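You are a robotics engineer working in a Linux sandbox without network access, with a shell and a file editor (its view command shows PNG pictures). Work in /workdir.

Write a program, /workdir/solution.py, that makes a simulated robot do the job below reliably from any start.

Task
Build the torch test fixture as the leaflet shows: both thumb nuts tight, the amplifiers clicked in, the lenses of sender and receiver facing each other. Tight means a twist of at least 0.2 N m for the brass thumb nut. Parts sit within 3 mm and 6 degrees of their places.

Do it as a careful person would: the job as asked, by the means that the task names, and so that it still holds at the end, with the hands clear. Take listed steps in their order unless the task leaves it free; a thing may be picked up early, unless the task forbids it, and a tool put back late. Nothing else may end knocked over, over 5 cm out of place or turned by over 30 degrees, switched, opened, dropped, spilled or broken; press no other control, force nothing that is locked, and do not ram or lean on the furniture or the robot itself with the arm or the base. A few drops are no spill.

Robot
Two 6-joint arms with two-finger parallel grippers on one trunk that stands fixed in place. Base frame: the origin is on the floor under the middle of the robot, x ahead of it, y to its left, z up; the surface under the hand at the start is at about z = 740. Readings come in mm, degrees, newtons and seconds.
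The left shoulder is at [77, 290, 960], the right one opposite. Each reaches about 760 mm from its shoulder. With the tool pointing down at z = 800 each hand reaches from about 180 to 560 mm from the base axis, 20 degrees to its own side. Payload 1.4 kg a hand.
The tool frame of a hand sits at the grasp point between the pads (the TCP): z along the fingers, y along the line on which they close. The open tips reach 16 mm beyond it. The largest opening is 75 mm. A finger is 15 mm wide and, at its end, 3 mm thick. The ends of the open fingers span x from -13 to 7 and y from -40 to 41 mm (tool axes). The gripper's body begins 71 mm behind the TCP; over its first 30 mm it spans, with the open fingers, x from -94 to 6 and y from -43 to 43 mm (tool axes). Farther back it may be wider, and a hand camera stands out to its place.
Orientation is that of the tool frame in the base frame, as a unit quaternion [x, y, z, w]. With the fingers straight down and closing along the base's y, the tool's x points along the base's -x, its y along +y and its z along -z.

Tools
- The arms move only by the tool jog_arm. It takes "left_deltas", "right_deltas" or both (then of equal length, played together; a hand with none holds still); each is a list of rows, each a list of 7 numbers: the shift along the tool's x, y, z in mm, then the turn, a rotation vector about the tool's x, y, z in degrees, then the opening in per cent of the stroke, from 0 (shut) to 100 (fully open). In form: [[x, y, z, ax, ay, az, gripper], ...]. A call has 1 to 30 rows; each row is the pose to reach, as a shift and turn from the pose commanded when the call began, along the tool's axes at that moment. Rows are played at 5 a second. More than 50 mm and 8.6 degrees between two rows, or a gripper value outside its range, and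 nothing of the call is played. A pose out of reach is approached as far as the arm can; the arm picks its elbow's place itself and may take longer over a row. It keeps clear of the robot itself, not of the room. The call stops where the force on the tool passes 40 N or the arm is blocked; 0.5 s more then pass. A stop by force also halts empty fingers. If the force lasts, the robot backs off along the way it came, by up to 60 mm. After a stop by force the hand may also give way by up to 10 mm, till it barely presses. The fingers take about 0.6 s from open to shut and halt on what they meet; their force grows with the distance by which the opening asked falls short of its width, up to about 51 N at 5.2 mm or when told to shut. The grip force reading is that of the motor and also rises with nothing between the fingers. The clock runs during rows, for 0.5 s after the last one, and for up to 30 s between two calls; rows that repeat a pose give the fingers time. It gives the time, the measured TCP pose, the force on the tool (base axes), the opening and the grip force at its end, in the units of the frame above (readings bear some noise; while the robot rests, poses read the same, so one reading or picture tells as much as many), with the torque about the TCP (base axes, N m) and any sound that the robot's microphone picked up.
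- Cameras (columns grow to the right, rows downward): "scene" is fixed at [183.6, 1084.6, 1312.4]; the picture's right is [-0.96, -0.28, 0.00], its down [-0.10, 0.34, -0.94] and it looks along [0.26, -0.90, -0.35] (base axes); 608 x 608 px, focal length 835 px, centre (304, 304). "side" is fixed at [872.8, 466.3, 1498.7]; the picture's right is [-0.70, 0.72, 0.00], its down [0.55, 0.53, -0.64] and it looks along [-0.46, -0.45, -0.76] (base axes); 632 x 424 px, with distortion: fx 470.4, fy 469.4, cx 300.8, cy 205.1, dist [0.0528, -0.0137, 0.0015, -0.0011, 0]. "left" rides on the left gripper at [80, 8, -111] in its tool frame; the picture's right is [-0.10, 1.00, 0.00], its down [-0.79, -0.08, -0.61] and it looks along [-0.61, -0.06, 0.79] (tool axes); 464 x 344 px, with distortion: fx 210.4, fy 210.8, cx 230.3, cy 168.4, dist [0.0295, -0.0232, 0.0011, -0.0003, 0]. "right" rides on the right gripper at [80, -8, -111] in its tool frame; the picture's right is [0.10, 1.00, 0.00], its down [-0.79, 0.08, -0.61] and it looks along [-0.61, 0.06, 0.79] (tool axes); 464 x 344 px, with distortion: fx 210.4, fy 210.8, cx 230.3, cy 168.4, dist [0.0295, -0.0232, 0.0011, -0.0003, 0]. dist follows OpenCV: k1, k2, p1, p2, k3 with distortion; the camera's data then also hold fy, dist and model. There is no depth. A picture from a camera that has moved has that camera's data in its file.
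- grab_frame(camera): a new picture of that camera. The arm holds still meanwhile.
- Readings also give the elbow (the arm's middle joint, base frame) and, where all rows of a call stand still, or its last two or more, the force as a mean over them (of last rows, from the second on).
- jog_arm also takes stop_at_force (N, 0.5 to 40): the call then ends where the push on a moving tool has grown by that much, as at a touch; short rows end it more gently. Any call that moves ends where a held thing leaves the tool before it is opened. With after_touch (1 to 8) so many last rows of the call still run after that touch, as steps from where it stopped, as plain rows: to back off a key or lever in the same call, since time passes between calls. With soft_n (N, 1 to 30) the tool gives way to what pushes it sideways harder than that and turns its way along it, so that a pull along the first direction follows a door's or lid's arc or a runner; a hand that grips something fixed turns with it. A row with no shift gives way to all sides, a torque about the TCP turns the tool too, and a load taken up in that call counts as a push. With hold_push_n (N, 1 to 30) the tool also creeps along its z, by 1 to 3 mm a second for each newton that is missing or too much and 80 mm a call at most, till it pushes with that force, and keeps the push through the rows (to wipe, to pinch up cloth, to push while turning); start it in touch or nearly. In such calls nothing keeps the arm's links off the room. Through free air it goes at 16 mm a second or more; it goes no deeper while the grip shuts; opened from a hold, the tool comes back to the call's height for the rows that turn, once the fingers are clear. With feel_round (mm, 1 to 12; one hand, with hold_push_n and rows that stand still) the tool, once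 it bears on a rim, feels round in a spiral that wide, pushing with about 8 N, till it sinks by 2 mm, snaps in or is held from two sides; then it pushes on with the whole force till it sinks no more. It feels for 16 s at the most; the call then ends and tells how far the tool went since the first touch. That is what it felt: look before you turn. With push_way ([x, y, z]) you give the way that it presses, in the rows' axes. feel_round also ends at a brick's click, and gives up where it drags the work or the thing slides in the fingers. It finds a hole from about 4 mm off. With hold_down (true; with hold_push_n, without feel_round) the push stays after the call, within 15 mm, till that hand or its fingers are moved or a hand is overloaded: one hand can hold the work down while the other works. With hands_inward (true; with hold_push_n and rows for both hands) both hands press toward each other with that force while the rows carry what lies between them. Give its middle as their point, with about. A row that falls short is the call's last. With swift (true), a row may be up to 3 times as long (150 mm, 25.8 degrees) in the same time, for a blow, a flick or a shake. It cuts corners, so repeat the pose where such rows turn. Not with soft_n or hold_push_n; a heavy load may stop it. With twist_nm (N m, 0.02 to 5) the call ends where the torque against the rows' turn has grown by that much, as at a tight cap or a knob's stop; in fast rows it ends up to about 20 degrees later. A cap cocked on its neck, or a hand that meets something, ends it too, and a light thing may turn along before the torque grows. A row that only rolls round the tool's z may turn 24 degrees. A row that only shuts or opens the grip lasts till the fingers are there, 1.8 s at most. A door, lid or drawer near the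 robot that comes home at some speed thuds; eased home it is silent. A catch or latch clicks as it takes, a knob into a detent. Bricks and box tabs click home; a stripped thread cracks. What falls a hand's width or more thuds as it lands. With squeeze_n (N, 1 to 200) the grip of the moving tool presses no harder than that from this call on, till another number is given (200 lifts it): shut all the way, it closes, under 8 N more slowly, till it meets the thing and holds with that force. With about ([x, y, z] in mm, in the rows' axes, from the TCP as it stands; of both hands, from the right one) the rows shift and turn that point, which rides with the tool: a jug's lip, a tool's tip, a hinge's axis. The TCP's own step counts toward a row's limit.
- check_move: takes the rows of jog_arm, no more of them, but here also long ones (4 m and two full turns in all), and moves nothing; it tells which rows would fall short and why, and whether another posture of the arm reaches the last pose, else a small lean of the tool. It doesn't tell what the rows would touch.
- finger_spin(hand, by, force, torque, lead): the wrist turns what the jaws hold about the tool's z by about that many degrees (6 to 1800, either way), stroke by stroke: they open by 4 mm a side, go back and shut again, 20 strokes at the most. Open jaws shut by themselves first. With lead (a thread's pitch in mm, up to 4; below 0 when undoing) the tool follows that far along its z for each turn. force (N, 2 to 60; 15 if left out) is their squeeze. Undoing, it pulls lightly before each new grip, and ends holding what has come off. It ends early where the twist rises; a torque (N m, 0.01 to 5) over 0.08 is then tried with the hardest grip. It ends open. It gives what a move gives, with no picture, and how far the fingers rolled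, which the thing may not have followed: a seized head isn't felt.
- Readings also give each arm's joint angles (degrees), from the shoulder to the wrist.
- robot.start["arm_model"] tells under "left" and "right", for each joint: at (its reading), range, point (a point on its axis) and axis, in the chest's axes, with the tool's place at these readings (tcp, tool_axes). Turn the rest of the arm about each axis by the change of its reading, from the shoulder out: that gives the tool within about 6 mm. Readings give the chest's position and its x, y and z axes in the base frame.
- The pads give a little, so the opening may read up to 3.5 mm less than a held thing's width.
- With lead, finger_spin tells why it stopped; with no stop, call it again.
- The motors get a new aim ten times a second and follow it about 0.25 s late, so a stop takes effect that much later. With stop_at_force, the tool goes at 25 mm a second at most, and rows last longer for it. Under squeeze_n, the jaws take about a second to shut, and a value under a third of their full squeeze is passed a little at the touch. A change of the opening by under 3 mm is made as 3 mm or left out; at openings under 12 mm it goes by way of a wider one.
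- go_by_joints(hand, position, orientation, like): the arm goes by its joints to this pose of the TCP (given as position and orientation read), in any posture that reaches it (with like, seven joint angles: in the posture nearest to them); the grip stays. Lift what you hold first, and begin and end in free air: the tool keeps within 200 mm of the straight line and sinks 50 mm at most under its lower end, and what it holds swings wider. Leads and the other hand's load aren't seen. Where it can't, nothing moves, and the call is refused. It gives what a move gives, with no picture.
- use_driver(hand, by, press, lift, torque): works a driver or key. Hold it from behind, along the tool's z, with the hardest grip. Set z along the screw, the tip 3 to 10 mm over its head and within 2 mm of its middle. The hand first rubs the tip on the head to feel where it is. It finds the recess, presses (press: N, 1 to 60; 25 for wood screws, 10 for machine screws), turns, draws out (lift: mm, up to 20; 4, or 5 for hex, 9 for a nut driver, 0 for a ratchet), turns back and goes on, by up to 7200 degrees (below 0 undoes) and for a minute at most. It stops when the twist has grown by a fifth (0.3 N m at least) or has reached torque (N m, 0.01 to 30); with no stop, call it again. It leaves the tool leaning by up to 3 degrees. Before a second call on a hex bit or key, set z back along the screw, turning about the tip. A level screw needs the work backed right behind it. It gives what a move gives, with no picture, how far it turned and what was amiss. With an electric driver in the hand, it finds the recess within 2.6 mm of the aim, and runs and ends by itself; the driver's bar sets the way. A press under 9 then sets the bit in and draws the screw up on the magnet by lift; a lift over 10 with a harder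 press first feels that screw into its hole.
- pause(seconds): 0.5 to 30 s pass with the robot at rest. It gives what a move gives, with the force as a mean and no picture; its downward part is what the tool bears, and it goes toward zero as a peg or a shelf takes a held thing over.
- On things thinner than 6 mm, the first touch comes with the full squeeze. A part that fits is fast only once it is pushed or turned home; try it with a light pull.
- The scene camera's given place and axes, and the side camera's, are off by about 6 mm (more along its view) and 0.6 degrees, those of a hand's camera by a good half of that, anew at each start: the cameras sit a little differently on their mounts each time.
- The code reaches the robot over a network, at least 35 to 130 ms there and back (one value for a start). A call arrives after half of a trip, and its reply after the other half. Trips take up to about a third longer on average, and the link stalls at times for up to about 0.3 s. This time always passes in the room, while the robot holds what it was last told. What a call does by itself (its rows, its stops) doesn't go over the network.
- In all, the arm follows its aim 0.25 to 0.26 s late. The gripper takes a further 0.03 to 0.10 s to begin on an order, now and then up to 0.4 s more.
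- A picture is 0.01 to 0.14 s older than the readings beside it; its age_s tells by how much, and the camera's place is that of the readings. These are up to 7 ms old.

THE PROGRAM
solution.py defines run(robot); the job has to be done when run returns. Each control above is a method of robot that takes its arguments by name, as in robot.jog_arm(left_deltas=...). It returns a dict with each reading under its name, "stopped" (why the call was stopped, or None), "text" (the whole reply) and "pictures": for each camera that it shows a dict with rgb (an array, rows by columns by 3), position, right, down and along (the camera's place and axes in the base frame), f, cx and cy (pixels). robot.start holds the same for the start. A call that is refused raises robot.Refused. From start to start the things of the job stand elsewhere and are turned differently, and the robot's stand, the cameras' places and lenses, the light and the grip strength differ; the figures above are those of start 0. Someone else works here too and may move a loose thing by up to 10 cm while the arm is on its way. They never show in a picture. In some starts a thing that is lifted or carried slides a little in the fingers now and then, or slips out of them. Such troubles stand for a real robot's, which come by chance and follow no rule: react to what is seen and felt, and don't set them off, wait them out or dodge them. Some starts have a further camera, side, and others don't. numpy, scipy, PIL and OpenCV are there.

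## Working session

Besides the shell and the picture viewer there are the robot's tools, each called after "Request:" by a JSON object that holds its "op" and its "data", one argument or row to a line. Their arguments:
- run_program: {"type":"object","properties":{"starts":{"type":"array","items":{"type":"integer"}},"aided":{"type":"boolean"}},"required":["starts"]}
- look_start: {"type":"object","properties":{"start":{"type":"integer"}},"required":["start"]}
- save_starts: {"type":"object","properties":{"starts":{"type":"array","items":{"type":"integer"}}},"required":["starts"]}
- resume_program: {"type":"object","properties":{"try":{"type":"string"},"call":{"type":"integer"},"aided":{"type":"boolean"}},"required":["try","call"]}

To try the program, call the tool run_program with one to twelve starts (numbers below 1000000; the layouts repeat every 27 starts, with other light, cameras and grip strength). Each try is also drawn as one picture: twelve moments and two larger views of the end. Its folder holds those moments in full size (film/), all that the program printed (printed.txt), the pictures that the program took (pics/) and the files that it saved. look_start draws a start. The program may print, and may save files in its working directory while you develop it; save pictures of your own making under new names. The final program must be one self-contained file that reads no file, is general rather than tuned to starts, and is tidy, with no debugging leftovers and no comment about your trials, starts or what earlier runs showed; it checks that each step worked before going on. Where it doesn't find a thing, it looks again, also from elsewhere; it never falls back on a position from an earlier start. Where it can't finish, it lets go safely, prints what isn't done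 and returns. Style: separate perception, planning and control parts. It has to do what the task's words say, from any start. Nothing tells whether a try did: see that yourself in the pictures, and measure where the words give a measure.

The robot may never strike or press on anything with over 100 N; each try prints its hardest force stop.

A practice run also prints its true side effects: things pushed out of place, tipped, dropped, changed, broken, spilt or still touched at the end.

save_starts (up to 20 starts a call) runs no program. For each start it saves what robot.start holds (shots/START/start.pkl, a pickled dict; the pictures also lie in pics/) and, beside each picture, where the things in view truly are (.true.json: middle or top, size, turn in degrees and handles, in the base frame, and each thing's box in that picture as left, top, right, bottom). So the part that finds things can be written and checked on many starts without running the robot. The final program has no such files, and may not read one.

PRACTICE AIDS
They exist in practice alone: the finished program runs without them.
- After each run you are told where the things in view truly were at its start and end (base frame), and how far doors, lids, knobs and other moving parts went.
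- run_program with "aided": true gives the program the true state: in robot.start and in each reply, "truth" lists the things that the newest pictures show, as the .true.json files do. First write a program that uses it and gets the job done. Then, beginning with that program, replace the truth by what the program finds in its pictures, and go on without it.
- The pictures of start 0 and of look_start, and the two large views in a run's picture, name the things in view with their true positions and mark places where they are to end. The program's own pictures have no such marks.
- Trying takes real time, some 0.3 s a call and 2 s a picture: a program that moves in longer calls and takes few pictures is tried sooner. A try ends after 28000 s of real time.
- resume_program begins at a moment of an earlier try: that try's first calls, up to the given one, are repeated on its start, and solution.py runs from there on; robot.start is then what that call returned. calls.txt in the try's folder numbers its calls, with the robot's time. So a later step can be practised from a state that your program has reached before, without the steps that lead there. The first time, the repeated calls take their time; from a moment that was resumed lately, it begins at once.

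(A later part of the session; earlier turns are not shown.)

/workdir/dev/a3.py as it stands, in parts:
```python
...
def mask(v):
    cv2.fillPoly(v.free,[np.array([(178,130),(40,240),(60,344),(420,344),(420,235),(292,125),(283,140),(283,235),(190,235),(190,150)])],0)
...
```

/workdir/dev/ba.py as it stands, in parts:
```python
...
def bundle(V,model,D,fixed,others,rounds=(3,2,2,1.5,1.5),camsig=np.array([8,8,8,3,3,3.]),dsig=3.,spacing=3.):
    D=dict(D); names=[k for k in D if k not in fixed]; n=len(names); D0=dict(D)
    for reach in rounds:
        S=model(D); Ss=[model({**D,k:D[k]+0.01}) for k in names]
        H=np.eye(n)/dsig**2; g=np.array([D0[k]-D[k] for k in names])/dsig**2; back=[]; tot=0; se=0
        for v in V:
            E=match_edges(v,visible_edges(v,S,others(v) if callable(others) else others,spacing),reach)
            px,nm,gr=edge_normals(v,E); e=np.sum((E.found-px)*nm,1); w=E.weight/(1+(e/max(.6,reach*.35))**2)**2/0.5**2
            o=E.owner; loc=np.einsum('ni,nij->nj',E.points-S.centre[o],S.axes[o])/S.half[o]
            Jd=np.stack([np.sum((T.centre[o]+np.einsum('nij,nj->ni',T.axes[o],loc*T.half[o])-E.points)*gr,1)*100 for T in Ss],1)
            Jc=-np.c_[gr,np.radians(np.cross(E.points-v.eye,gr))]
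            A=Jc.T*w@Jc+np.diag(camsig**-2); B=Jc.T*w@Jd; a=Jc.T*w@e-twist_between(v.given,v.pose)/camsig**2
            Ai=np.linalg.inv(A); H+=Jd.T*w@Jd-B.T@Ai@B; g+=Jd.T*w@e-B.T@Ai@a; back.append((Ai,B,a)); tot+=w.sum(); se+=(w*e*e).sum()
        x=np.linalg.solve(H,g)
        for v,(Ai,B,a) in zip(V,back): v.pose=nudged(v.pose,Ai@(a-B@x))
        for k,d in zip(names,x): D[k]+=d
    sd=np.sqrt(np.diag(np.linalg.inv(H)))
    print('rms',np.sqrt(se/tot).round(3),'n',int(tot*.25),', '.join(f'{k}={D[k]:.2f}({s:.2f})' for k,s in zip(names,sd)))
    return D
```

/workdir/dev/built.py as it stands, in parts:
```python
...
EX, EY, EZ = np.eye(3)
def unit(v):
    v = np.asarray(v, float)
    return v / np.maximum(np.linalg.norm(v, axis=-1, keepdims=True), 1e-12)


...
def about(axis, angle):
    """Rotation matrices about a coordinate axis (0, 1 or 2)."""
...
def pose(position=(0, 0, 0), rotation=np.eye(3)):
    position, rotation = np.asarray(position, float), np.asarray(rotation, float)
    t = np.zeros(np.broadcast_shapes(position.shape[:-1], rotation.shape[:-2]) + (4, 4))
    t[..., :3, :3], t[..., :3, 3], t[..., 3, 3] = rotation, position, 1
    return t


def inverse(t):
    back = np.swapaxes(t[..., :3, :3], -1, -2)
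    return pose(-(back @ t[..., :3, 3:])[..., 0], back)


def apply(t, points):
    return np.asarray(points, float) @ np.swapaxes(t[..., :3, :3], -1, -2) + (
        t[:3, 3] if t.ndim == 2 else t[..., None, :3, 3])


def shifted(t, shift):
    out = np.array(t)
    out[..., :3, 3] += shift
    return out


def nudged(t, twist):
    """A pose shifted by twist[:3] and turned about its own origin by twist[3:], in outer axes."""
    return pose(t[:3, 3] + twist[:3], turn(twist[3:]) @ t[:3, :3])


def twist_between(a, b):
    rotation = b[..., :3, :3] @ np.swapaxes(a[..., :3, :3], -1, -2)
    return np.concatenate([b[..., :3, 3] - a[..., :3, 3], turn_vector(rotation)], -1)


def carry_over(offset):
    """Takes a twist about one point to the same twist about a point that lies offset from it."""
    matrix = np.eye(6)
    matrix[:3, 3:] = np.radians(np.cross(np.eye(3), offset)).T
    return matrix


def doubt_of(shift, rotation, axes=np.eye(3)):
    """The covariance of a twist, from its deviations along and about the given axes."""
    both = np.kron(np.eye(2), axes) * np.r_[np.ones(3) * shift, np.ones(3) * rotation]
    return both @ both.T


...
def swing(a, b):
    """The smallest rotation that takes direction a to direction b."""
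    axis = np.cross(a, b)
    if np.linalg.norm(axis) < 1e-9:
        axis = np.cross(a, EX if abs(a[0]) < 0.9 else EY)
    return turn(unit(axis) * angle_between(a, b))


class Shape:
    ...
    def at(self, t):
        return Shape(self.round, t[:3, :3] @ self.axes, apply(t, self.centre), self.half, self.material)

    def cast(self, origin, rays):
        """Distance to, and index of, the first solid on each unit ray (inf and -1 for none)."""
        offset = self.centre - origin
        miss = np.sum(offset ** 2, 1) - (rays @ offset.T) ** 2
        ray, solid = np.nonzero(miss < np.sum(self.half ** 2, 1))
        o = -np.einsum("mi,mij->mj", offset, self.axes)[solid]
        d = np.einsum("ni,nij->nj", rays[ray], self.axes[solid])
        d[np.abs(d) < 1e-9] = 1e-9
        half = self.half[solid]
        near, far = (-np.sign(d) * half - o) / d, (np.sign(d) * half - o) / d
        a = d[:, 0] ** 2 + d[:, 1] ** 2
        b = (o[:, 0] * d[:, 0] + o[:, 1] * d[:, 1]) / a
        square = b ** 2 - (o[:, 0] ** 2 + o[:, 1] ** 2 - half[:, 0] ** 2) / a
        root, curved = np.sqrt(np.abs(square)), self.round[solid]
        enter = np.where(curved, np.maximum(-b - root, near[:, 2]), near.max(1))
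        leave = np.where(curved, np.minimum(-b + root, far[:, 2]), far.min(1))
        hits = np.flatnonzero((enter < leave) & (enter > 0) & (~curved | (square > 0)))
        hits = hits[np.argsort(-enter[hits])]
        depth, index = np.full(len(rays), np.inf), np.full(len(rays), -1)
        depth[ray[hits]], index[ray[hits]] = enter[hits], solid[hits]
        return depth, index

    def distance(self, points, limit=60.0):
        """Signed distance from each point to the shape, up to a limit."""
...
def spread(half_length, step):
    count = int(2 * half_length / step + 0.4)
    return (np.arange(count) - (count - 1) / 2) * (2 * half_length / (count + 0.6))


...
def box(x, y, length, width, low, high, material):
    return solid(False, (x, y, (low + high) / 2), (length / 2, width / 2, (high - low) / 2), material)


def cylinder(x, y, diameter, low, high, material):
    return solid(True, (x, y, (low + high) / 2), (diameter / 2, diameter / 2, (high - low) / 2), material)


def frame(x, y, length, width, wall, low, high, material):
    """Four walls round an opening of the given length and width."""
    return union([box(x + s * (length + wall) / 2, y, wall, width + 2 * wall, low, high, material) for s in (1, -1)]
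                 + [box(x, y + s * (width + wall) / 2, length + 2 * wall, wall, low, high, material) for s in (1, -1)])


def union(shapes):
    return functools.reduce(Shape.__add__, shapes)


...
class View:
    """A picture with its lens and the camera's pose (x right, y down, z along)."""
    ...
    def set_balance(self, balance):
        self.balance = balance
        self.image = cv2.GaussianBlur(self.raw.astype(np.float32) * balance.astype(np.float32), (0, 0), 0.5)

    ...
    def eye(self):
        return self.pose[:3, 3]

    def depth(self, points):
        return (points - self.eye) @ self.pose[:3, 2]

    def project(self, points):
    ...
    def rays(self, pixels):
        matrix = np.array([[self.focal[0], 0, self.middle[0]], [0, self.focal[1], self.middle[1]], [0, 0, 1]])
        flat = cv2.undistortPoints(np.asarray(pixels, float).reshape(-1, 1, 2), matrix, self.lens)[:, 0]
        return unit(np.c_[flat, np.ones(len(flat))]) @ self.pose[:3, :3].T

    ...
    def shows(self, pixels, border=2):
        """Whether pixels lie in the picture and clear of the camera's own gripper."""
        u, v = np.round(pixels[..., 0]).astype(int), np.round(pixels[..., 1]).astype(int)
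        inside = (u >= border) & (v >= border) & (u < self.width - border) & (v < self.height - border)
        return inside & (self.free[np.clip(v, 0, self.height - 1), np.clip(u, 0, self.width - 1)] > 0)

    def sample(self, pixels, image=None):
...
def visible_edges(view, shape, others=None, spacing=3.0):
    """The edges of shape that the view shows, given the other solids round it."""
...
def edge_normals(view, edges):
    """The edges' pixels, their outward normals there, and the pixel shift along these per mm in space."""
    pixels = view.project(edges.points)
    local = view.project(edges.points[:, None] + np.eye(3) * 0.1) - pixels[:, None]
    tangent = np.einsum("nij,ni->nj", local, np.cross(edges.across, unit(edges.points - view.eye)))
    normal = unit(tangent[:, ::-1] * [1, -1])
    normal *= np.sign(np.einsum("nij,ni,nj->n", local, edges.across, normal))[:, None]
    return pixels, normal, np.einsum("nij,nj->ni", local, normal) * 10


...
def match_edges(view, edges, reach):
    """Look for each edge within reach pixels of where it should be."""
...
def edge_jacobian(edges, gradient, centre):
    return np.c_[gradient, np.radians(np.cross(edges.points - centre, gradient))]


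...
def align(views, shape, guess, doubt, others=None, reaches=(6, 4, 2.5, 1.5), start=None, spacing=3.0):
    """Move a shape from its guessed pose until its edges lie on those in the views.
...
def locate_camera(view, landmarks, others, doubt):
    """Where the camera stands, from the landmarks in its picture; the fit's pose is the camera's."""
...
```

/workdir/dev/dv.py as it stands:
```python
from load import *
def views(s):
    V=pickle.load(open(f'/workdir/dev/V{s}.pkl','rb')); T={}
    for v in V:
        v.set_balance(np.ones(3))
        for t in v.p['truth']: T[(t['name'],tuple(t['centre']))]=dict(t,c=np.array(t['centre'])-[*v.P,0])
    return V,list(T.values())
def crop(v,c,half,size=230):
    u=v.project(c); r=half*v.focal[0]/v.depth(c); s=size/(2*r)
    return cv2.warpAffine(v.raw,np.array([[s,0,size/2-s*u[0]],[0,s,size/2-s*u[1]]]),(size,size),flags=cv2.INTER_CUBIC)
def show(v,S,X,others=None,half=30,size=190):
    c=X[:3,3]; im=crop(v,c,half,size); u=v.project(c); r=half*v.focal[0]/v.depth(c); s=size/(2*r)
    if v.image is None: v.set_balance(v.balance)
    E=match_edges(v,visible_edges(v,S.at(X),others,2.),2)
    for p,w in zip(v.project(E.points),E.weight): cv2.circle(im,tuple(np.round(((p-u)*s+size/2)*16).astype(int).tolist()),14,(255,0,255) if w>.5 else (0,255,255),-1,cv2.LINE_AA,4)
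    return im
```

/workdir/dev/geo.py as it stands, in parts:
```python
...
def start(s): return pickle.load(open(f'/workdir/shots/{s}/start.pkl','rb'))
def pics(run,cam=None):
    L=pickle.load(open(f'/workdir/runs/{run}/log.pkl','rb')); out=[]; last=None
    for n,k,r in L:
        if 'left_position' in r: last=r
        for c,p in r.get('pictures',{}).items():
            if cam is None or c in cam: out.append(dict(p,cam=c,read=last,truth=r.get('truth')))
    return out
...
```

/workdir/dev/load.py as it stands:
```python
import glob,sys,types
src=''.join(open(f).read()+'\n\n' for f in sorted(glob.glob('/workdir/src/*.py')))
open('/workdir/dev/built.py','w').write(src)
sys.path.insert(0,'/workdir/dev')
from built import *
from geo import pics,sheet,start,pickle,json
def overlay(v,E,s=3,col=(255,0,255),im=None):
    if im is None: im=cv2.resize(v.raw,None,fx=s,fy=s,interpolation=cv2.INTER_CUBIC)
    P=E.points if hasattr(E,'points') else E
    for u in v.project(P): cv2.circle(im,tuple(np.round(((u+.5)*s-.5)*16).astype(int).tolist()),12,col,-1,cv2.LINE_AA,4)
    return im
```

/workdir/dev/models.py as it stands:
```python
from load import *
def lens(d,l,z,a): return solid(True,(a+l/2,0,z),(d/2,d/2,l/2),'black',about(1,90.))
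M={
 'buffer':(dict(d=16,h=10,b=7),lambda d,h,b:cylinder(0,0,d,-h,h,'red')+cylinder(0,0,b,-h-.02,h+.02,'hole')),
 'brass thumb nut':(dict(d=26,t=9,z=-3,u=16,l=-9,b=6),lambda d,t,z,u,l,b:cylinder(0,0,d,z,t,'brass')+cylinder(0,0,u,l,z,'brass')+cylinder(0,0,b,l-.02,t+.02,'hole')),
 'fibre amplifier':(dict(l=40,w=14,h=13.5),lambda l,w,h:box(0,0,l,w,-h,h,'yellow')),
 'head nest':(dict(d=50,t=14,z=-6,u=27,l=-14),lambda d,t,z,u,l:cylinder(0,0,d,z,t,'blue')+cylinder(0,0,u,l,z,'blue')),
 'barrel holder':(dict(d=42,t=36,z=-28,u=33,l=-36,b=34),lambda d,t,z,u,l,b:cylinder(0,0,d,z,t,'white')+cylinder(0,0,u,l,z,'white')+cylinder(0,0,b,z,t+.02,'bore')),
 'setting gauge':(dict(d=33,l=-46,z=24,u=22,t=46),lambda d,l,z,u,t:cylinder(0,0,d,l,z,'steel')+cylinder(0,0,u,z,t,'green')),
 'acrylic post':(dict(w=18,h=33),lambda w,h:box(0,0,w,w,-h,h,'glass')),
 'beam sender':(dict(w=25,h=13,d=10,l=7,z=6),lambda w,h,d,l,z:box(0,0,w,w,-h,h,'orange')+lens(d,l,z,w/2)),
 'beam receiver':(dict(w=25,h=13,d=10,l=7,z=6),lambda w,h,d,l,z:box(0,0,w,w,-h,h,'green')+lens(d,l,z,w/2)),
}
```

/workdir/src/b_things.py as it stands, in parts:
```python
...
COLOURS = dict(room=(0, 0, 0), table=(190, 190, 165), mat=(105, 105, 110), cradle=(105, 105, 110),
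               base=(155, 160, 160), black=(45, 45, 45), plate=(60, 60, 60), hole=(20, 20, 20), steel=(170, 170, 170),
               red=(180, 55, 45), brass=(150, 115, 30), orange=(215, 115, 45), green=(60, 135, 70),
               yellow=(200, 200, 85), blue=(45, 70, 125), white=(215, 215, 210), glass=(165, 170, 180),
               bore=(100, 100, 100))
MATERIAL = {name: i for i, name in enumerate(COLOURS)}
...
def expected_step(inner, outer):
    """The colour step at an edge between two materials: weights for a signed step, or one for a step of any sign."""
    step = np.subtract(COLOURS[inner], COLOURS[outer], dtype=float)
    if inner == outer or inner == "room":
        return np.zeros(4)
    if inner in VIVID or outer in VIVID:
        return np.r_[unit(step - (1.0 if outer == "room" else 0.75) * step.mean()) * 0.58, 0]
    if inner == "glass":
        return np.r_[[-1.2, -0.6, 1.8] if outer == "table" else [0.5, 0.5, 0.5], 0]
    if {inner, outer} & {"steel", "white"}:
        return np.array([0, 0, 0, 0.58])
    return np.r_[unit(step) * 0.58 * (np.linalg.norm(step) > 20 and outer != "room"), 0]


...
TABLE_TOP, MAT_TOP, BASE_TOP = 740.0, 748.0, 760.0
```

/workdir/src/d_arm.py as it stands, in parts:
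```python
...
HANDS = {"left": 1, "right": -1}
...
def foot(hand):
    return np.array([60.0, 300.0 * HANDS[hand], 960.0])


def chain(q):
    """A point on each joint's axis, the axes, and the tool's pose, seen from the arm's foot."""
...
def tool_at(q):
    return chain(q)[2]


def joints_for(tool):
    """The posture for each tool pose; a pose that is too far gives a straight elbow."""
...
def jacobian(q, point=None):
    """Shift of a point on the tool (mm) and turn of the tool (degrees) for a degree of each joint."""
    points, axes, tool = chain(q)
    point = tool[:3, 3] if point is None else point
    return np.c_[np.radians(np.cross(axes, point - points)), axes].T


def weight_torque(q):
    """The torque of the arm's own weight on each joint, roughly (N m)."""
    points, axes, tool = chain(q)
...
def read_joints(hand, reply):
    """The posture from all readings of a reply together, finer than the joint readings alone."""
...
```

View /workdir/v/a.png

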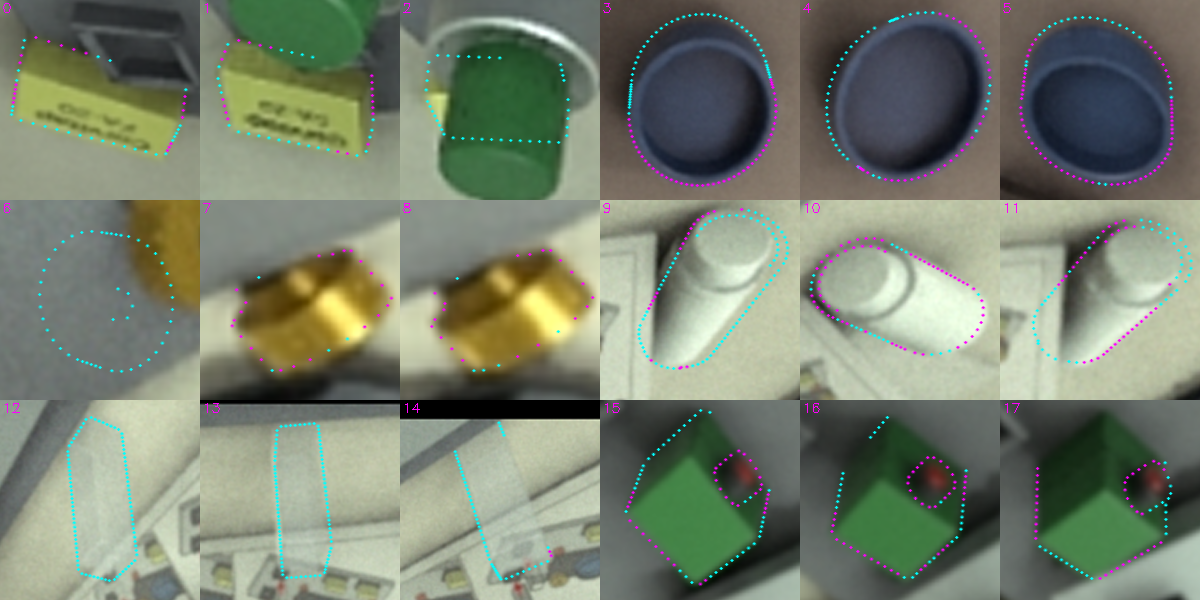

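```bash
cd /workdir; cat >> src/b_things.py <<'E'
SOCKETS = ((-32.6, -100.3), (33.4, -100.3))
SLOTS = ((-41.6, 15.0), (-41.6, 85.0))
SHORT_STUDS, LONG_STUDS = ((-2.0, -35.0), (32.0, 117.0)), ((-2.0, 117.0), (32.0, -35.0))
SOCKET_TOP, SLOT_TOP, SHORT_STUD_TOP, LONG_STUD_TOP = 774.0, 765.7, 791.0, 803.0
TABLE = box(250, 0, 1000, 1700, 700, TABLE_TOP, "table")
LANDMARKS = union(
    [box(-61.1, 0, 277.2, 575, TABLE_TOP, MAT_TOP, "mat"), box(0, 0, 111.9, 269.9, MAT_TOP, BASE_TOP - 0.1, "cradle"),
     box(0, 0, 112, 270, BASE_TOP - 0.1, BASE_TOP, "base")]
    + [frame(x, y, 19, 19, 3.8, BASE_TOP, SOCKET_TOP, "black") for x, y in SOCKETS]
    + [frame(x, y, 15, 41, 2.8, BASE_TOP, SLOT_TOP, "black") for x, y in SLOTS])
FITTINGS = union(
    [cylinder(x, y, 5, BASE_TOP, SHORT_STUD_TOP, "steel") for x, y in SHORT_STUDS]
    + [cylinder(x, y, 5, BASE_TOP, LONG_STUD_TOP, "steel") for x, y in LONG_STUDS]
    + [box(39, y, 25, 25, MAT_TOP, 755, "cradle") for y in (-253, -199)]
    + [box(-150, y, 66, 12, MAT_TOP, 760, "cradle") for y in (-55, 55)])
E
python3 - <<'E'
s=open('/workdir/src/d_arm.py').read()
s=s.replace('''    points, axes, tool = chain(q)
    centres = [points[0], points[1:3].mean(0), points[2:4].mean(0), points[3:5].mean(0),
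               points[4] + 20 * tool[:3, 2], points[4] + 70 * tool[:3, 2] + 3 * tool[:3, 0]]
    masses = np.array([0, 1.47, 0.98, 0.47, 0.4, 0.6])
    moments = np.cross(np.array(centres)[None] - points[:, None], -0.00981 * EZ) * np.triu(np.tile(masses, (6, 1)))[..., None]
    return np.sum(moments.sum(1) * axes, 1)
''','''    points, axes, tool = chain(q)
    centres = np.array([points[0], points[1:3].mean(0), points[2:4].mean(0), points[3:5].mean(0),
                        points[4] + 20 * tool[:3, 2], points[4] + 70 * tool[:3, 2] + 3 * tool[:3, 0]])
    carried = np.triu(np.tile([0, 1.47, 0.98, 0.47, 0.4, 0.6], (6, 1)))
    moments = np.cross(centres[None] - points[:, None], -0.00981 * EZ) * carried[..., None]
    return np.sum(moments.sum(1) * axes, 1)
''')
s+='''

class Calibration:
    """Where a hand truly is in the fixture's frame, learnt from the places at which its camera was seen to stand."""

    OFFSET, FLEX, PLAY, STAND, MOUNT = (slice(6 * i, 6 * i + 6) for i in range(5))
    SPREAD = np.r_[[2.2] * 6, 1e-3, 0.08, 0.12, 0.4, 0.4, 1e-3, 0.15, 0.04, 0.04, 0.04, 0.1, 0.1,
                   15, 15, 5, 0.3, 0.3, 1.0, 2.5, 2.5, 2.5, 0.3, 0.3, 0.3]
    WANDER = np.array([0.12, 0.07, 0.07, 0.12, 0.12, 0.12])

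    def __init__(self, stand, mount):
        self.first_stand, self.first_mount = stand, mount
        self.expected, self.spread = np.zeros(30), self.SPREAD.copy()
        self.values, self.covariance = np.zeros(30), np.diag(self.spread ** 2)
        self.records, self.drift, self.anchor = [], np.zeros(6), np.zeros(6)

    @property
    def stand(self):
        return nudged(self.first_stand, self.values[self.STAND])

    @property
    def mount(self):
        return nudged(self.first_mount, self.values[self.MOUNT])

    def bend(self, torque, heading):
        return self.values[self.OFFSET] + self.values[self.FLEX] * torque + self.values[self.PLAY] * heading

    def modelled_camera(self, q, torque, heading):
        return self.stand @ tool_at(q + self.bend(torque, heading)) @ self.mount

    def camera(self, q, heading):
        nearness = np.exp(-np.sum((q - self.anchor) ** 2) / 25 ** 2)
        return nudged(self.modelled_camera(q, weight_torque(q), heading), self.drift * nearness)

    def tool(self, q, heading):
        return self.camera(q, heading) @ inverse(self.mount)

    def jacobian(self, q, point):
        """The twist about a point of the fixture's frame for a degree of each joint."""
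        stand = self.stand
        return np.kron(np.eye(2), stand[:3, :3]) @ jacobian(q + self.values[self.OFFSET], apply(inverse(stand), point))

    def rough_joints(self, tools):
        return joints_for(inverse(self.stand) @ tools) - self.bend(np.array([0, 8, 5, 0.5, 0, 0]), 0)

    def joints(self, tool, heading):
        q = self.rough_joints(tool)
        for _ in range(3):
            q = q + self.rough_joints(tool) - self.rough_joints(self.tool(q, heading))
        return q

    def sensitivity(self, q, heading):
        """How the camera's pose changes with each value, and the doubt that no value explains."""
        camera = self.camera(q, heading)
        joints = self.jacobian(q, camera[:3, 3])
        slopes = np.c_[joints, joints * weight_torque(q), joints * heading,
                       carry_over(camera[:3, 3] - self.stand[:3, 3]),
                       np.kron(np.eye(2), (camera @ inverse(self.mount))[:3, :3])]
        return slopes, joints * self.WANDER ** 2 @ joints.T + doubt_of(0.3, 0.05)

    def doubt(self, q, heading):
        slopes, floor = self.sensitivity(q, heading)
        return slopes @ self.covariance @ slopes.T + floor

    def set_mount(self, shift):
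        self.expected[self.MOUNT][:3], self.spread[self.MOUNT][:3] = shift, 0.8

    def learn(self, q, heading, fit):
        slopes, floor = self.sensitivity(q, heading)
        weight = np.linalg.solve(np.eye(6) + fit.information @ floor, fit.information)
        self.records.append((q, weight_torque(q), heading, fit.pose, weight, slopes))
        postures, torques, headings, seen, weights, slopes = map(np.array, zip(*self.records))
        for _ in range(4):
            errors = twist_between(self.modelled_camera(postures, torques, headings), seen)
            misfit = np.einsum("ni,nij,nj->n", errors, weights, errors)
            trusted = weights / (1 + misfit / max(15.0, 3 * np.median(misfit)))[:, None, None]
            weighted = np.einsum("nij,nik->njk", slopes, trusted)
            self.covariance = np.linalg.inv(np.einsum("njk,nkl->jl", weighted, slopes) + np.diag(self.spread ** -2.0))
            self.values = self.values + self.covariance @ (
                np.einsum("njk,nk->j", weighted, errors) + (self.expected - self.values) / self.spread ** 2)
        self.drift, self.anchor = twist_between(self.modelled_camera(q, torques[-1], heading), fit.pose), q
'''
open('/workdir/src/d_arm.py','w').write(s)
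E
cd dev; cat > cal1.py <<'E'
from load import *
import time,a3
np.set_printoptions(precision=1,suppress=True,linewidth=220)
PLATE=box(-150,0,56,176,760,768,'plate')
def work(s):
    L=pics(f'008_start{s}',('left','right')); st=start(s); pl=[t for t in L[0]['truth'] if t['name']=='nest plate'][0]['centre']; P=np.array([pl[0]+150,pl[1],0.]); V=[]; o=''
    for h in HANDS:
        mount=inverse(shifted(tool_at(read_joints(h,st)),foot(h)))@View(st['pictures'][h]).given
        C=Calibration(pose(foot(h)-P+[8,-10,0]),mount); errs=[]; sh=[]; t0=time.time()
        W=[p for p in L if p['cam']==h and 'dq' in p['read']][:-3]
        first=max(range(len(W)),key=lambda i:len(visible_edges(View(dict(W[i],position=W[i]['position']-P)),LANDMARKS,TABLE))*(W[i]['position'][2]>980)); W=W[first:]+W[:first]
        for p in W:
            v=View(p); a3.mask(v); q=joints_for(shifted(v.given,-foot(h))@inverse(mount)); hd=-np.sign(p['read']['dq'])
            v.pose=pred=C.camera(q,hd); D=C.doubt(q,hd)
            f=locate_camera(v,LANDMARKS,TABLE+FITTINGS+PLATE,D); sh.append(f.share)
            v.doubt=D
            if f.share>.3 and f.seen>25: C.learn(q,hd,f); v.pose=f.pose; errs.append(twist_between(pred,f.pose)); v.doubt=np.linalg.inv(np.linalg.inv(D)+f.information)+doubt_of(.2,.05)
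            v.p=p; v.P=P[:2]; v.n=f.seen*1.4; v.frac=f.share+.2; v.q=q; v.hd=hd; V.append(v); del v.image
        errs=np.array(errs)
        o+=f'{s} {h} {len(errs)}/{len(W)} t={(time.time()-t0)/len(W):.2f} share {np.percentile(sh,[0,20,50]).round(2)} first {errs[:3,:3].round().tolist()} med|e| {np.median(np.abs(errs[6:]),0)*[1,1,1,10,10,10]} max {np.abs(errs[6:,:3]).max():.1f}\n      off {C.values[:6]} flex {C.values[7:11]*10} play {C.values[12:18]*10} stand {C.values[18:24]+[8,-10,0,0,0,0]} mount {C.values[24:27]}\n'
    pickle.dump(V,open(f'V{s}.pkl','wb')); return o
if __name__=='__main__':
    import multiprocessing as mp
    print(''.join(mp.Pool(2).map(work,[1,6,7,11,12,19])))
E
export OMP_NUM_THREADS=1; time python3 cal1.py
```

```text
1 left 32/32 t=0.04 share [0.6 0.7 0.7] first [[-25.0, 11.0, 5.0], [-2.0, -5.0, 1.0], [2.0, 9.0, 1.0]] med|e| [0.4 0.7 0.3 0.5 0.9 0.9] max 3.3
      off [ 0.  -1.   0.1 -1.9  1.1  3. ] flex [ 0.8 -1.2  3.2 -1.2] play [-0.8 -0.5  0.1  0.1 -1.3 -0.5] stand [-10.9  -0.  -10.3   0.   -0.7   0.2] mount [ 3.8  3.3 -5.8]
1 right 28/28 t=0.04 share [0.6 0.7 0.8] first [[-14.0, 18.0, -2.0], [-1.0, -3.0, -1.0], [3.0, -1.0, -1.0]] med|e| [0.4 1.  0.4 0.6 1.1 1.2] max 4.8
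      off [ 0.5 -1.7  0.6 -0.9  1.5 -0.3] flex [0.9 0.7 0.5 1.8] play [-0.9 -0.2  0.   0.  -0.7 -0.7] stand [-0.4  1.1 -6.6  0.1 -0.3  0.1] mount [ 3.4 -0.  -2.9]
6 left 32/32 t=0.04 share [0.5 0.6 0.7] first [[-0.0, 13.0, -1.0], [-0.0, -2.0, -1.0], [-1.0, 0.0, -1.0]] med|e| [0.7 0.3 0.5 0.9 1.2 0.6] max 3.3
      off [-0.2 -0.9  1.2 -0.8 -1.   1.1] flex [ 1.   0.1  2.4 -1.2] play [-1.4 -0.3  0.  -0.3 -1.  -0.9] stand [ 3.1 -3.6 -4.3 -0.1 -0.4  0. ] mount [ 3.2  3.8 -4.3]
6 right 26/26 t=0.03 share [0.5 0.6 0.7] first [[-7.0, 6.0, -3.0], [4.0, 4.0, -1.0], [3.0, 1.0, 2.0]] med|e| [0.5 0.4 0.3 0.7 0.7 0.8] max 2.3
      off [0.5 0.5 0.7 1.5 1.5 3.6] flex [ 0.2 -0.4  1.8 -1.2] play [-1.4 -0.4  0.1 -0.3 -0.5 -0.3] stand [11.2 -2.7 -1.7  0.1 -0.1  0.1] mount [-0.8 -1.1  1.1]
7 left 27/28 t=0.04 share [0.5 0.6 0.7] first [[-5.0, 5.0, -4.0], [-3.0, 4.0, -2.0], [-1.0, -0.0, -0.0]] med|e| [0.5 0.8 0.3 0.5 1.3 1. ] max 2.1
      off [ 0.1 -0.6 -0.1  2.1 -0.8 -1.3] flex [ 0.6  0.2  0.9 -2.9] play [-0.9 -0.4  0.  -0.4 -1.  -0.8] stand [  7.5  -2.2 -10.8   0.2  -0.7  -0.1] mount [ 1.5 -1.3 -3.5]
7 right 30/30 t=0.04 share [0.4 0.6 0.7] first [[5.0, 6.0, -1.0], [0.0, -2.0, 1.0], [-5.0, -6.0, 1.0]] med|e| [0.4 0.4 0.4 0.8 0.8 0.7] max 1.7
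      off [-0.3 -1.4  1.2  2.  -0.6 -4. ] flex [ 1.1  0.2 -0.5 -1.1] play [-1.  -0.4  0.1 -0.1 -0.7 -0.7] stand [13.9  2.8 -5.9  0.2 -0.4 -0.1] mount [-2.8  3.  -0.4]
11 left 28/28 t=0.04 share [0.6 0.7 0.7] first [[-5.0, 11.0, -2.0], [3.0, 2.0, -1.0], [0.0, 0.0, -1.0]] med|e| [0.4 0.4 0.4 0.6 1.  0.7] max 1.8
      off [ 0.  -0.6  0.4  0.7  0.4 -0.9] flex [ 0.8  0.1 -0.  -0.2] play [-1.4 -0.3 -0.   0.1 -0.7 -0.2] stand [ 6.7  1.  -6.  -0.2 -0.3  0. ] mount [ 1.9  2.  -3.6]
11 right 29/30 t=0.04 share [0.4 0.6 0.8] first [[-10.0, 2.0, 2.0], [4.0, -6.0, -1.0], [-1.0, 1.0, -1.0]] med|e| [0.2 0.3 0.2 0.5 0.8 1. ] max 1.7
      off [-0.  -1.   0.3  0.9 -0.6 -0.7] flex [ 0.7  0.2  1.6 -0.5] play [-1.1 -0.6 -0.  -0.1 -0.6 -0.4] stand [ 4.9 -0.5 -5.5 -0.  -0.2 -0. ] mount [ 4.2  3.1 -7.7]
12 left 28/30 t=0.03 share [0.6 0.7 0.7] first [[4.0, 17.0, 2.0], [3.0, -1.0, 3.0], [-3.0, -3.0, -3.0]] med|e| [0.5 0.5 0.4 0.6 1.  0.8] max 1.5
      off [ 0.2 -1.3  0.7 -1.1  0.7 -3.4] flex [1.  0.1 0.3 0.9] play [-1.1 -0.2 -0.1 -0.2 -0.9 -0.3] stand [-2.5  2.  -9.4 -0.  -0.8  0. ] mount [-1.7 -4.  -4.8]
12 right 28/28 t=0.03 share [0.5 0.7 0.8] first [[-11.0, 10.0, 2.0], [1.0, -2.0, -3.0], [-1.0, 1.0, -2.0]] med|e| [0.5 0.5 0.3 0.6 0.6 0.8] max 2.2
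      off [ 0.1 -0.  -0.6  3.1  0.4  2.7] flex [ 0.4  0.3  1.3 -0.1] play [-1.2 -0.5  0.2 -0.2 -0.7 -0.5] stand [11.7 -1.7 -9.5 -0.3 -0.7  0.1] mount [ 0.7  3.6 -2.6]
19 left 30/30 t=0.03 share [0.6 0.7 0.8] first [[-9.0, 2.0, -0.0], [-4.0, 3.0, -3.0], [-2.0, 2.0, -0.0]] med|e| [0.3 0.8 0.3 0.7 0.6 0.6] max 2.0
      off [-0.2 -0.4  0.2  0.1 -1.3 -1.5] flex [ 0.5  0.2  3.9 -0.5] play [-1.1 -0.4  0.1  0.1 -0.8 -0.5] stand [ 0.9 -2.2 -9.   0.  -0.7 -0.2] mount [-1.3 -0.8 -4.3]
19 right 28/28 t=0.04 share [0.6 0.6 0.7] first [[-9.0, 7.0, 2.0], [-1.0, 12.0, -3.0], [1.0, -2.0, -1.0]] med|e| [0.4 0.6 0.4 0.8 0.9 1.1] max 4.4
      off [ 0.3 -2.   1.   1.7  0.7  1.6] flex [ 1.1  0.3 -0.5  1.1] play [-0.6 -0.5 -0.  -0.2 -0.5 -0.6] stand [ 11.7   3.1 -10.2  -0.1  -0.5  -0.2] mount [ 4.2  0.8 -3.8]

real	0m7.184s
user	0m12.978s
sys	0m0.484s
```

```bash
cd /workdir/dev; cat > /tmp/p.py <<'E'
import sys,time; sys.path.insert(0,'/workdir/dev')
from dv import *
np.set_printoptions(precision=1,suppress=True,linewidth=220)
ims=[]
for s in (1,6,7,11,12,19):
    V,T=views(s); st=start(s)
    for h in HANDS:
        W=[v for v in V if v.p['cam']==h][:10]
        g=np.percentile([v.raw.mean(2) for v in W],70,axis=0).astype(np.float32)
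        v=copy.copy(W[0]); M=inverse(shifted(tool_at(read_joints(h,st)),foot(h)))@View(st['pictures'][h]).given; v.pose=M
        op=W[0].p['read'][h+'_opening']; found=[]; tips=np.array([[4,sg*(op/2+1.2),16] for sg in (1,-1)])
        for u in v.project(tips):
            x0,y0=int(u[0])-14,int(u[1])-14; c=cv2.resize(g[y0:y0+36,x0:x0+28],None,fx=4,fy=4,interpolation=cv2.INTER_CUBIC)
            dark=(c<(np.percentile(c,8)+np.median(c[:30]))/2).astype(np.uint8); n,lab=cv2.connectedComponents(dark); k=np.argmax(np.bincount(lab[-1][lab[-1]>0])); ys,xs=np.nonzero(lab==k); top=ys.min()
            found.append([x0+(xs[ys<top+8].mean()+.5)/4-.5,y0+(top+.5)/4-.5])
        found=np.array(found); r=v.rays(found); A=sum(np.eye(3)-np.outer(a,a) for a in r); e=np.linalg.solve(A,sum((np.eye(3)-np.outer(a,a))@t for a,t in zip(r,tips)))
        print(s,h,op,e-M[:3,3],'along',((e-M[:3,3])@M[:3,2]).round(1),M[:3,3])
        if s==1:
            im=cv2.resize(g[110:260,120:350],None,fx=2.6,fy=2.6,interpolation=cv2.INTER_CUBIC); ims.append(im.clip(0,255))
            pl=lambda u:(lambda d:v.eye+d*((6-v.eye[0])/d[:,:1]))(v.rays(u))
E
python3 /tmp/p.py
```

```text
1 left 75.0 [ 0.5  4.5 -0.3] along -0.8 [  80.5    7.6 -111.1]
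1 right 75.0 [-0.8  0.3  1.7] along 1.9 [  80.2   -7.3 -111.3]
6 left 75.1 [0.7 3.9 3.4] along 2.1 [  80.2    7.3 -111.5]
6 right 75.1 [-4.1 -2.7  8.1] along 8.8 [  80.5   -7.  -111.5]
7 left 74.9 [-2.3 -1.2  3.1] along 4.0 [  80.5    7.3 -111.2]
7 right 74.9 [-6.   4.2  5.7] along 8.4 [  80.1   -7.3 -111.1]
11 left 75.0 [-2.5  2.7  3.1] along 3.8 [  80.8    7.9 -111.2]
11 right 75.0 [-0.3  4.1 -3.9] along -2.6 [  79.9   -7.8 -111.3]
12 left 75.0 [-4.7 -4.   2.5] along 5.1 [  80.     7.9 -111.3]
12 right 75.0 [-3.2  4.   2.4] along 4.1 [  80.6   -7.9 -111.1]
19 left 75.1 [-3.9 -0.6  2.6] along 4.5 [  79.9    8.  -111.6]
19 right 75.1 [0.1 1.6 2.3] along 1.8 [  81.2   -7.8 -111.2]
```

```bash
cd /workdir/dev; cat > /tmp/p.py <<'E'
import sys,time; sys.path.insert(0,'/workdir/dev')
from dv import *
from cal1 import PLATE
np.set_printoptions(precision=2,suppress=True,linewidth=220)
O=TABLE+FITTINGS+PLATE
for s in (6,7,11,12):
    V,T=views(s)
    for h in HANDS:
        H=np.zeros((4,4)); g=np.zeros(4)
        for v in [v for v in V if v.p['cam']==h and v.n>150]:
            E=match_edges(v,visible_edges(v,LANDMARKS,O),2); px,nm,gr=edge_normals(v,E); e=np.sum((E.found-px)*nm,1); w=E.weight/(1+(e/.8)**2)**2/.5**2
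            d=px-v.middle; r2=np.sum((d/v.focal)**2,1); rad=np.sum(d*nm,1)
            Jd=np.c_[rad/100,rad*r2/100,nm]; Jc=edge_jacobian(E,gr,v.eye)
            A=np.linalg.inv(Jc.T*w@Jc+np.eye(6)*1e-3); B=Jc.T*w@Jd; H+=Jd.T*w@Jd-B.T@A@B; g+=Jd.T*w@e-B.T@A@(Jc.T*w@e)
        print(s,h,'f%,k1%,cx,cy',np.linalg.solve(H,g),np.sqrt(np.diag(np.linalg.inv(H))))
E
python3 /tmp/p.py
```

```text
6 left f%,k1%,cx,cy [-0.31 -0.1  -0.94 -1.21] [0.19 0.04 0.11 0.46]
6 right f%,k1%,cx,cy [-0.3   0.01  0.19 -0.7 ] [0.14 0.05 0.13 0.46]
7 left f%,k1%,cx,cy [-0.7  -0.01 -0.83 -1.84] [0.18 0.04 0.13 0.56]
7 right f%,k1%,cx,cy [-0.56 -0.04 -0.17 -2.57] [0.15 0.04 0.11 0.48]
11 left f%,k1%,cx,cy [-0.41 -0.06 -0.76 -1.86] [0.17 0.05 0.13 0.44]
11 right f%,k1%,cx,cy [-0.35  0.05 -0.21 -1.01] [0.14 0.03 0.13 0.55]
12 left f%,k1%,cx,cy [-0.44  0.04 -0.04 -0.81] [0.16 0.03 0.14 0.62]
12 right f%,k1%,cx,cy [-0.55  0.06  0.21 -1.66] [0.11 0.04 0.1  0.51]
```

```bash
cd /workdir; python3 - <<'E'
s=open('/workdir/src/b_things.py').read()
s=s.replace('''        return np.r_[unit(step - (1.0 if outer == "room" else 0.75) * step.mean()) * 0.58, 0]''','''        return np.r_[unit(step - step.mean()) * 1.2, 0]''')
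open('/workdir/src/b_things.py','w').write(s)
E
cd dev; cat > fit1.py <<'E'
import sys,time
from dv import *
from models import M
from cal1 import PLATE
FIX=LANDMARKS+TABLE+FITTINGS+PLATE
def work(s):
    V,T=views(s); V=[v for v in V if v.n>120 and v.frac>.6]; out=[]
    for v in V:
        g=np.stack(np.meshgrid(np.arange(-190,70,12.),np.arange(-280,280,12.),[748.]),-1).reshape(-1,3); u=v.project(g); k=v.shows(u)
        k[k]=FIX.material[FIX.cast(v.eye,unit(g[k]-v.eye))[1]]==MATERIAL['mat']
        v.set_balance(np.array(COLOURS['mat'])/np.median(v.sample(u[k]),0))
    T=[t for t in T if t['name'] in M]
    for t in T:
        D,f=M[t['name']]; t['S']=S=f(**D)
        t['W']=W=sorted([v for v in V if v.depth(t['c'])>50 and v.shows(v.project(t['c'])+np.array([[25,25],[-25,25],[25,-25],[-25,-25]])).all()],key=lambda v:np.linalg.norm(v.eye-t['c']))[:12]
        if t['tilt']==0: H=[about(2,t['yaw']+a) for a in ((0,90,180,270) if 'beam' in t['name'] else (0,))]
        else: H=[about(2,a)@about(1,float(t['tilt']))@about(2,b) for a in range(0,360,30) for b in ((0,90,180,270) if 'beam' in t['name'] else (90,) if 'ampl' in t['name'] else (0,))]
        fs=sorted([align(W[:4],S,pose(t['c'],R),doubt_of(2,10),FIX,(5,3)) for R in H],key=lambda f:-f.share)[:4]
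        t['f']=max([align(W,S,f.pose,doubt_of(2,10 if t['tilt'] else [.2,.2,5]),FIX,(4,2.5,1.5)) for f in fs],key=lambda f:f.share)
    for t in T:
        O=union([FIX]+[u['S'].at(u['f'].pose) for u in T if u is not t]); X=t['f'].pose
        if t['tilt']==0: X=pose(X[:3,3],swing(X[:3,2],EZ)@X[:3,:3])
        out.append((s,t,align(t['W'],t['S'],X,doubt_of(2,10 if t['tilt'] else [.05,.05,5]),O,(2.5,1.5,1.5)),t['W'],O))
    return out
if __name__=='__main__':
    import multiprocessing as mp
    R=sum(mp.Pool(2).map(work,[1,6,7,11,12,19]),[])
    for o in R:
        for v in o[3]: v.image=None; v.p=None
    pickle.dump(R,open('/tmp/R.pkl','wb'))
    for n in M: print(n,' '.join(f"{b.share:.2f}" for s,t,b,W,O in R if t['name']==n),np.mean([b.pose[:3,3]-t['c'] for s,t,b,W,O in R if t['name']==n],0))
E
cat > fit2.py <<'E'
from dv import *
from models import M
import collections
np.set_printoptions(precision=2,suppress=True,linewidth=220)
R=pickle.load(open('/tmp/R.pkl','rb')); names=list(COLOURS); St=collections.defaultdict(list); Co=collections.defaultdict(list)
for s,t,b,W,O in R:
    for v in W:
        if v.image is None: v.set_balance(v.balance)
for n,(D,f) in M.items():
    D=dict(D); keys=list(D); D0=dict(D)
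    for it in range(3):
        S=f(**D); Ss=[f(**{**D,k:D[k]+.01}) for k in keys]; H=np.eye(len(keys))/3**2; g=np.array([D0[k]-D[k] for k in keys])/9
        for s,t,b,W,O in R:
            if t['name']!=n or b.share<.2: continue
            X=b.pose=align(W,S,b.pose,doubt_of(2,5 if t['tilt'] else [.05,.05,5]),O,(2,1.5)).pose; SX=S.at(X); SsX=[a.at(X) for a in Ss]; nk=len(keys); A=np.zeros((nk+6,nk+6)); a=np.zeros(nk+6); A[nk:,nk:]=np.linalg.inv(doubt_of(1,2 if t['tilt'] else [.1,.1,3]))
            for v in W:
                E=visible_edges(v,SX,O,2.)
                if len(E)<10: continue
                match_edges(v,E,2.); px,nm,gr=edge_normals(v,E); e=np.sum((E.found-px)*nm,1); w=E.weight/(1+(e/1.)**2)**2/.7**2
                o=np.argmin([np.abs(SX[[i]].distance(E.points))-1e-3*i for i in range(len(SX))],0); loc=np.einsum('ni,nij->nj',E.points-SX.centre[o],SX.axes[o])/SX.half[o]
                J=np.c_[np.stack([np.sum((T.centre[o]+np.einsum('nij,nj->ni',T.axes[o],loc*T.half[o])-E.points)*gr,1)*100 for T in SsX],1),edge_jacobian(E,gr,X[:3,3])]
                B=J.T*w@nm; C=np.linalg.inv(nm.T*w@nm+np.eye(2)/.4**2); A+=J.T*w@J-B@C@B.T; a+=J.T*w@e-B@C@(nm.T*w@e)
                if it==2:
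                    sc=SX+O; cin,cout=v.sample(px-nm*1.8),v.sample(px+nm*1.8); mo=sc.material[sc.cast(v.eye,v.rays(px+nm*1.8))[1]]
                    for i in range(len(E)):
                        if names[SX.material[o[i]]] in('glass','white','steel'): St[names[SX.material[o[i]]],names[mo[i]]].append((cin[i]-cout[i])/(cout[i].mean()+25))
                    c=v.sample(px-nm*3)
                    for i in range(len(E)): Co[names[SX.material[o[i]]]].append(c[i])
            Ai=np.linalg.inv(A[nk:,nk:]); H+=A[:nk,:nk]-A[:nk,nk:]@Ai@A[nk:,:nk]; g+=a[:nk]-A[:nk,nk:]@Ai@a[nk:]
        for k,d in zip(keys,np.linalg.solve(H,g)): D[k]+=d
    print(n,' '.join(f'{k}={D[k]:.2f}({s:.2f})' for k,s in zip(keys,np.sqrt(np.diag(np.linalg.inv(H))))))
for k,a in St.items():
    a=np.array(a)*100
    if len(a)>300: print(k,len(a),'lum',np.percentile(a.mean(1),[10,30,50,70,90]),'chroma',np.median(a-a.mean(1)[:,None],0),'b-r',np.percentile(a[:,2]-a[:,0],[10,50,90]))
for k,a in Co.items():
    a=np.array(a); hsv=cv2.cvtColor(a[None].astype(np.float32),cv2.COLOR_RGB2HSV)[0]; h=(hsv[:,0]+40)%360-40
    print(k,np.median(a,0).round(),'hue',np.percentile(h,[3,15,50,85,97]).round(),'sat',np.percentile(hsv[:,1],[3,15,50,85]),'val',np.percentile(hsv[:,2],[3,50,97]).round())
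E
export OMP_NUM_THREADS=1; python3 fit1.py; python3 fit2.py
```

```text
buffer 0.62 0.54 0.70 0.70 0.51 0.53 0.71 0.58 0.73 0.59 0.63 0.50 0.66 0.72 0.64 0.67 0.57 0.49 0.63 0.63 0.52 0.65 0.60 0.69 [-0.2 -0.6 -0.5]
brass thumb nut 0.77 0.63 0.49 0.51 0.61 0.56 0.61 0.73 0.49 0.67 0.75 0.56 [-0.1 -0.8 -0.6]
fibre amplifier 0.82 0.63 0.84 0.85 0.78 0.62 0.73 0.68 0.76 0.77 0.61 0.63 [ 0.3 -0.1 -1.2]
head nest 0.48 0.45 0.42 0.53 0.35 0.36 [ 0.1 -0.3  0.4]
barrel holder 0.57 0.57 0.55 0.65 0.37 0.53 [ 0.  -0.4 -1.4]
setting gauge 0.53 0.54 0.52 0.54 0.54 0.57 [-0.2 -0.1 -2.2]
acrylic post 0.14 0.15 0.72 0.12 0.56 0.15 0.32 0.66 0.08 0.77 0.07 0.51 [ 0.1 -0.2 -1.5]
beam sender 0.65 0.72 0.76 0.70 0.72 0.61 [ 1.4 -0.2 -1. ]
beam receiver 0.53 0.60 0.50 0.67 0.56 0.55 [ 1.7  0.4 -1.7]
buffer d=15.36(0.03) h=9.74(0.03) b=5.13(0.08)
brass thumb nut d=25.10(0.05) t=9.09(0.30) z=-2.78(0.30) u=16.66(0.53) l=-7.27(0.37) b=4.95(0.14)
fibre amplifier l=39.05(0.06) w=13.61(0.09) h=13.21(0.03)
head nest d=49.14(0.05) t=13.41(0.41) z=-3.39(0.41) u=25.38(0.59) l=-12.78(0.48)
barrel holder d=42.01(0.04) t=35.98(0.41) z=-26.16(0.43) u=32.38(0.40) l=-35.57(0.50) b=32.52(0.08)
setting gauge d=32.83(0.04) l=-44.62(0.42) z=24.28(0.41) u=21.61(0.05) t=45.59(0.41)
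acrylic post w=17.63(0.03) h=33.03(0.15)
beam sender w=24.24(0.04) h=12.80(0.04) d=10.03(0.15) l=6.05(0.12) z=5.61(0.16)
beam receiver w=24.21(0.04) h=12.84(0.06) d=8.93(0.12) l=5.99(0.10) z=6.14(0.12)
('white', 'table') 3069 lum [-20.91  -0.81  10.68  20.42  78.99] chroma [-2.24  0.06  2.28] b-r [-13.99   4.63   7.91]
('white', 'mat') 2316 lum [-0.54 24.78 44.12 56.51 80.65] chroma [ 0.6   1.84 -2.33] b-r [-6.03 -2.9   0.41]
('steel', 'mat') 1624 lum [-10.05  -0.29   5.26  13.84  36.41] chroma [ 1.06  0.79 -1.94] b-r [-9.82 -2.93 -0.33]
('steel', 'table') 2150 lum [-19.27  -5.3    8.72  28.98  67.36] chroma [-0.95  0.38  0.64] b-r [-2.41  1.55  6.52]
('glass', 'mat') 1666 lum [10.99 22.87 30.57 38.   54.5 ] chroma [ 0.02  0.48 -0.53] b-r [-2.19 -0.59  2.07]
('glass', 'table') 582 lum [ 1.52  6.64 17.18 35.42 75.46] chroma [-2.42 -0.03  2.8 ] b-r [ 1.86  5.19 37.42]
red [129.  49.  34.] hue [ 6.  7.  9. 10. 10.] sat [0.57 0.66 0.73 0.77] val [ 51. 129. 194.]
hole [83. 28. 13.] hue [ 1.  5.  9. 40. 43.] sat [0.5  0.63 0.85 0.98] val [ 27.  83. 165.]
brass [117.  92.  35.] hue [38. 40. 42. 43. 49.] sat [0.41 0.61 0.7  0.76] val [ 62. 117. 214.]
yellow [166. 165.  97.] hue [50. 56. 59. 61. 63.] sat [0.23 0.38 0.43 0.47] val [ 77. 166. 224.]
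blue [39. 50. 75.] hue [219. 220. 222. 224. 226.] sat [0.31 0.4  0.48 0.55] val [ 32.  75. 116.]
white [157. 161. 157.] hue [ 23.  52. 105. 163. 256.] sat [0.01 0.02 0.04 0.06] val [ 73. 161. 248.]
bore [108. 110. 107.] hue [ 35.  56.  94. 153. 188.] sat [0.01 0.02 0.04 0.05] val [ 62. 110. 166.]
steel [121. 118. 113.] hue [ -9.  31.  65. 249. 282.] sat [0.01 0.03 0.05 0.09] val [ 75. 121. 185.]
green [57. 96. 60.] hue [ 99. 118. 125. 127. 129.] sat [0.21 0.33 0.41 0.47] val [ 42.  96. 133.]
glass [148. 149. 151.] hue [  0.  59. 215. 240. 261.] sat [0.01 0.02 0.03 0.05] val [115. 152. 192.]
orange [151.  84.  41.] hue [15. 21. 24. 25. 26.] sat [0.49 0.65 0.74 0.8 ] val [ 68. 151. 203.]
black [65. 46. 44.] hue [-22.  -3.  11. 128. 241.] sat [0.03 0.06 0.26 0.6 ] val [ 32.  66. 153.]
```

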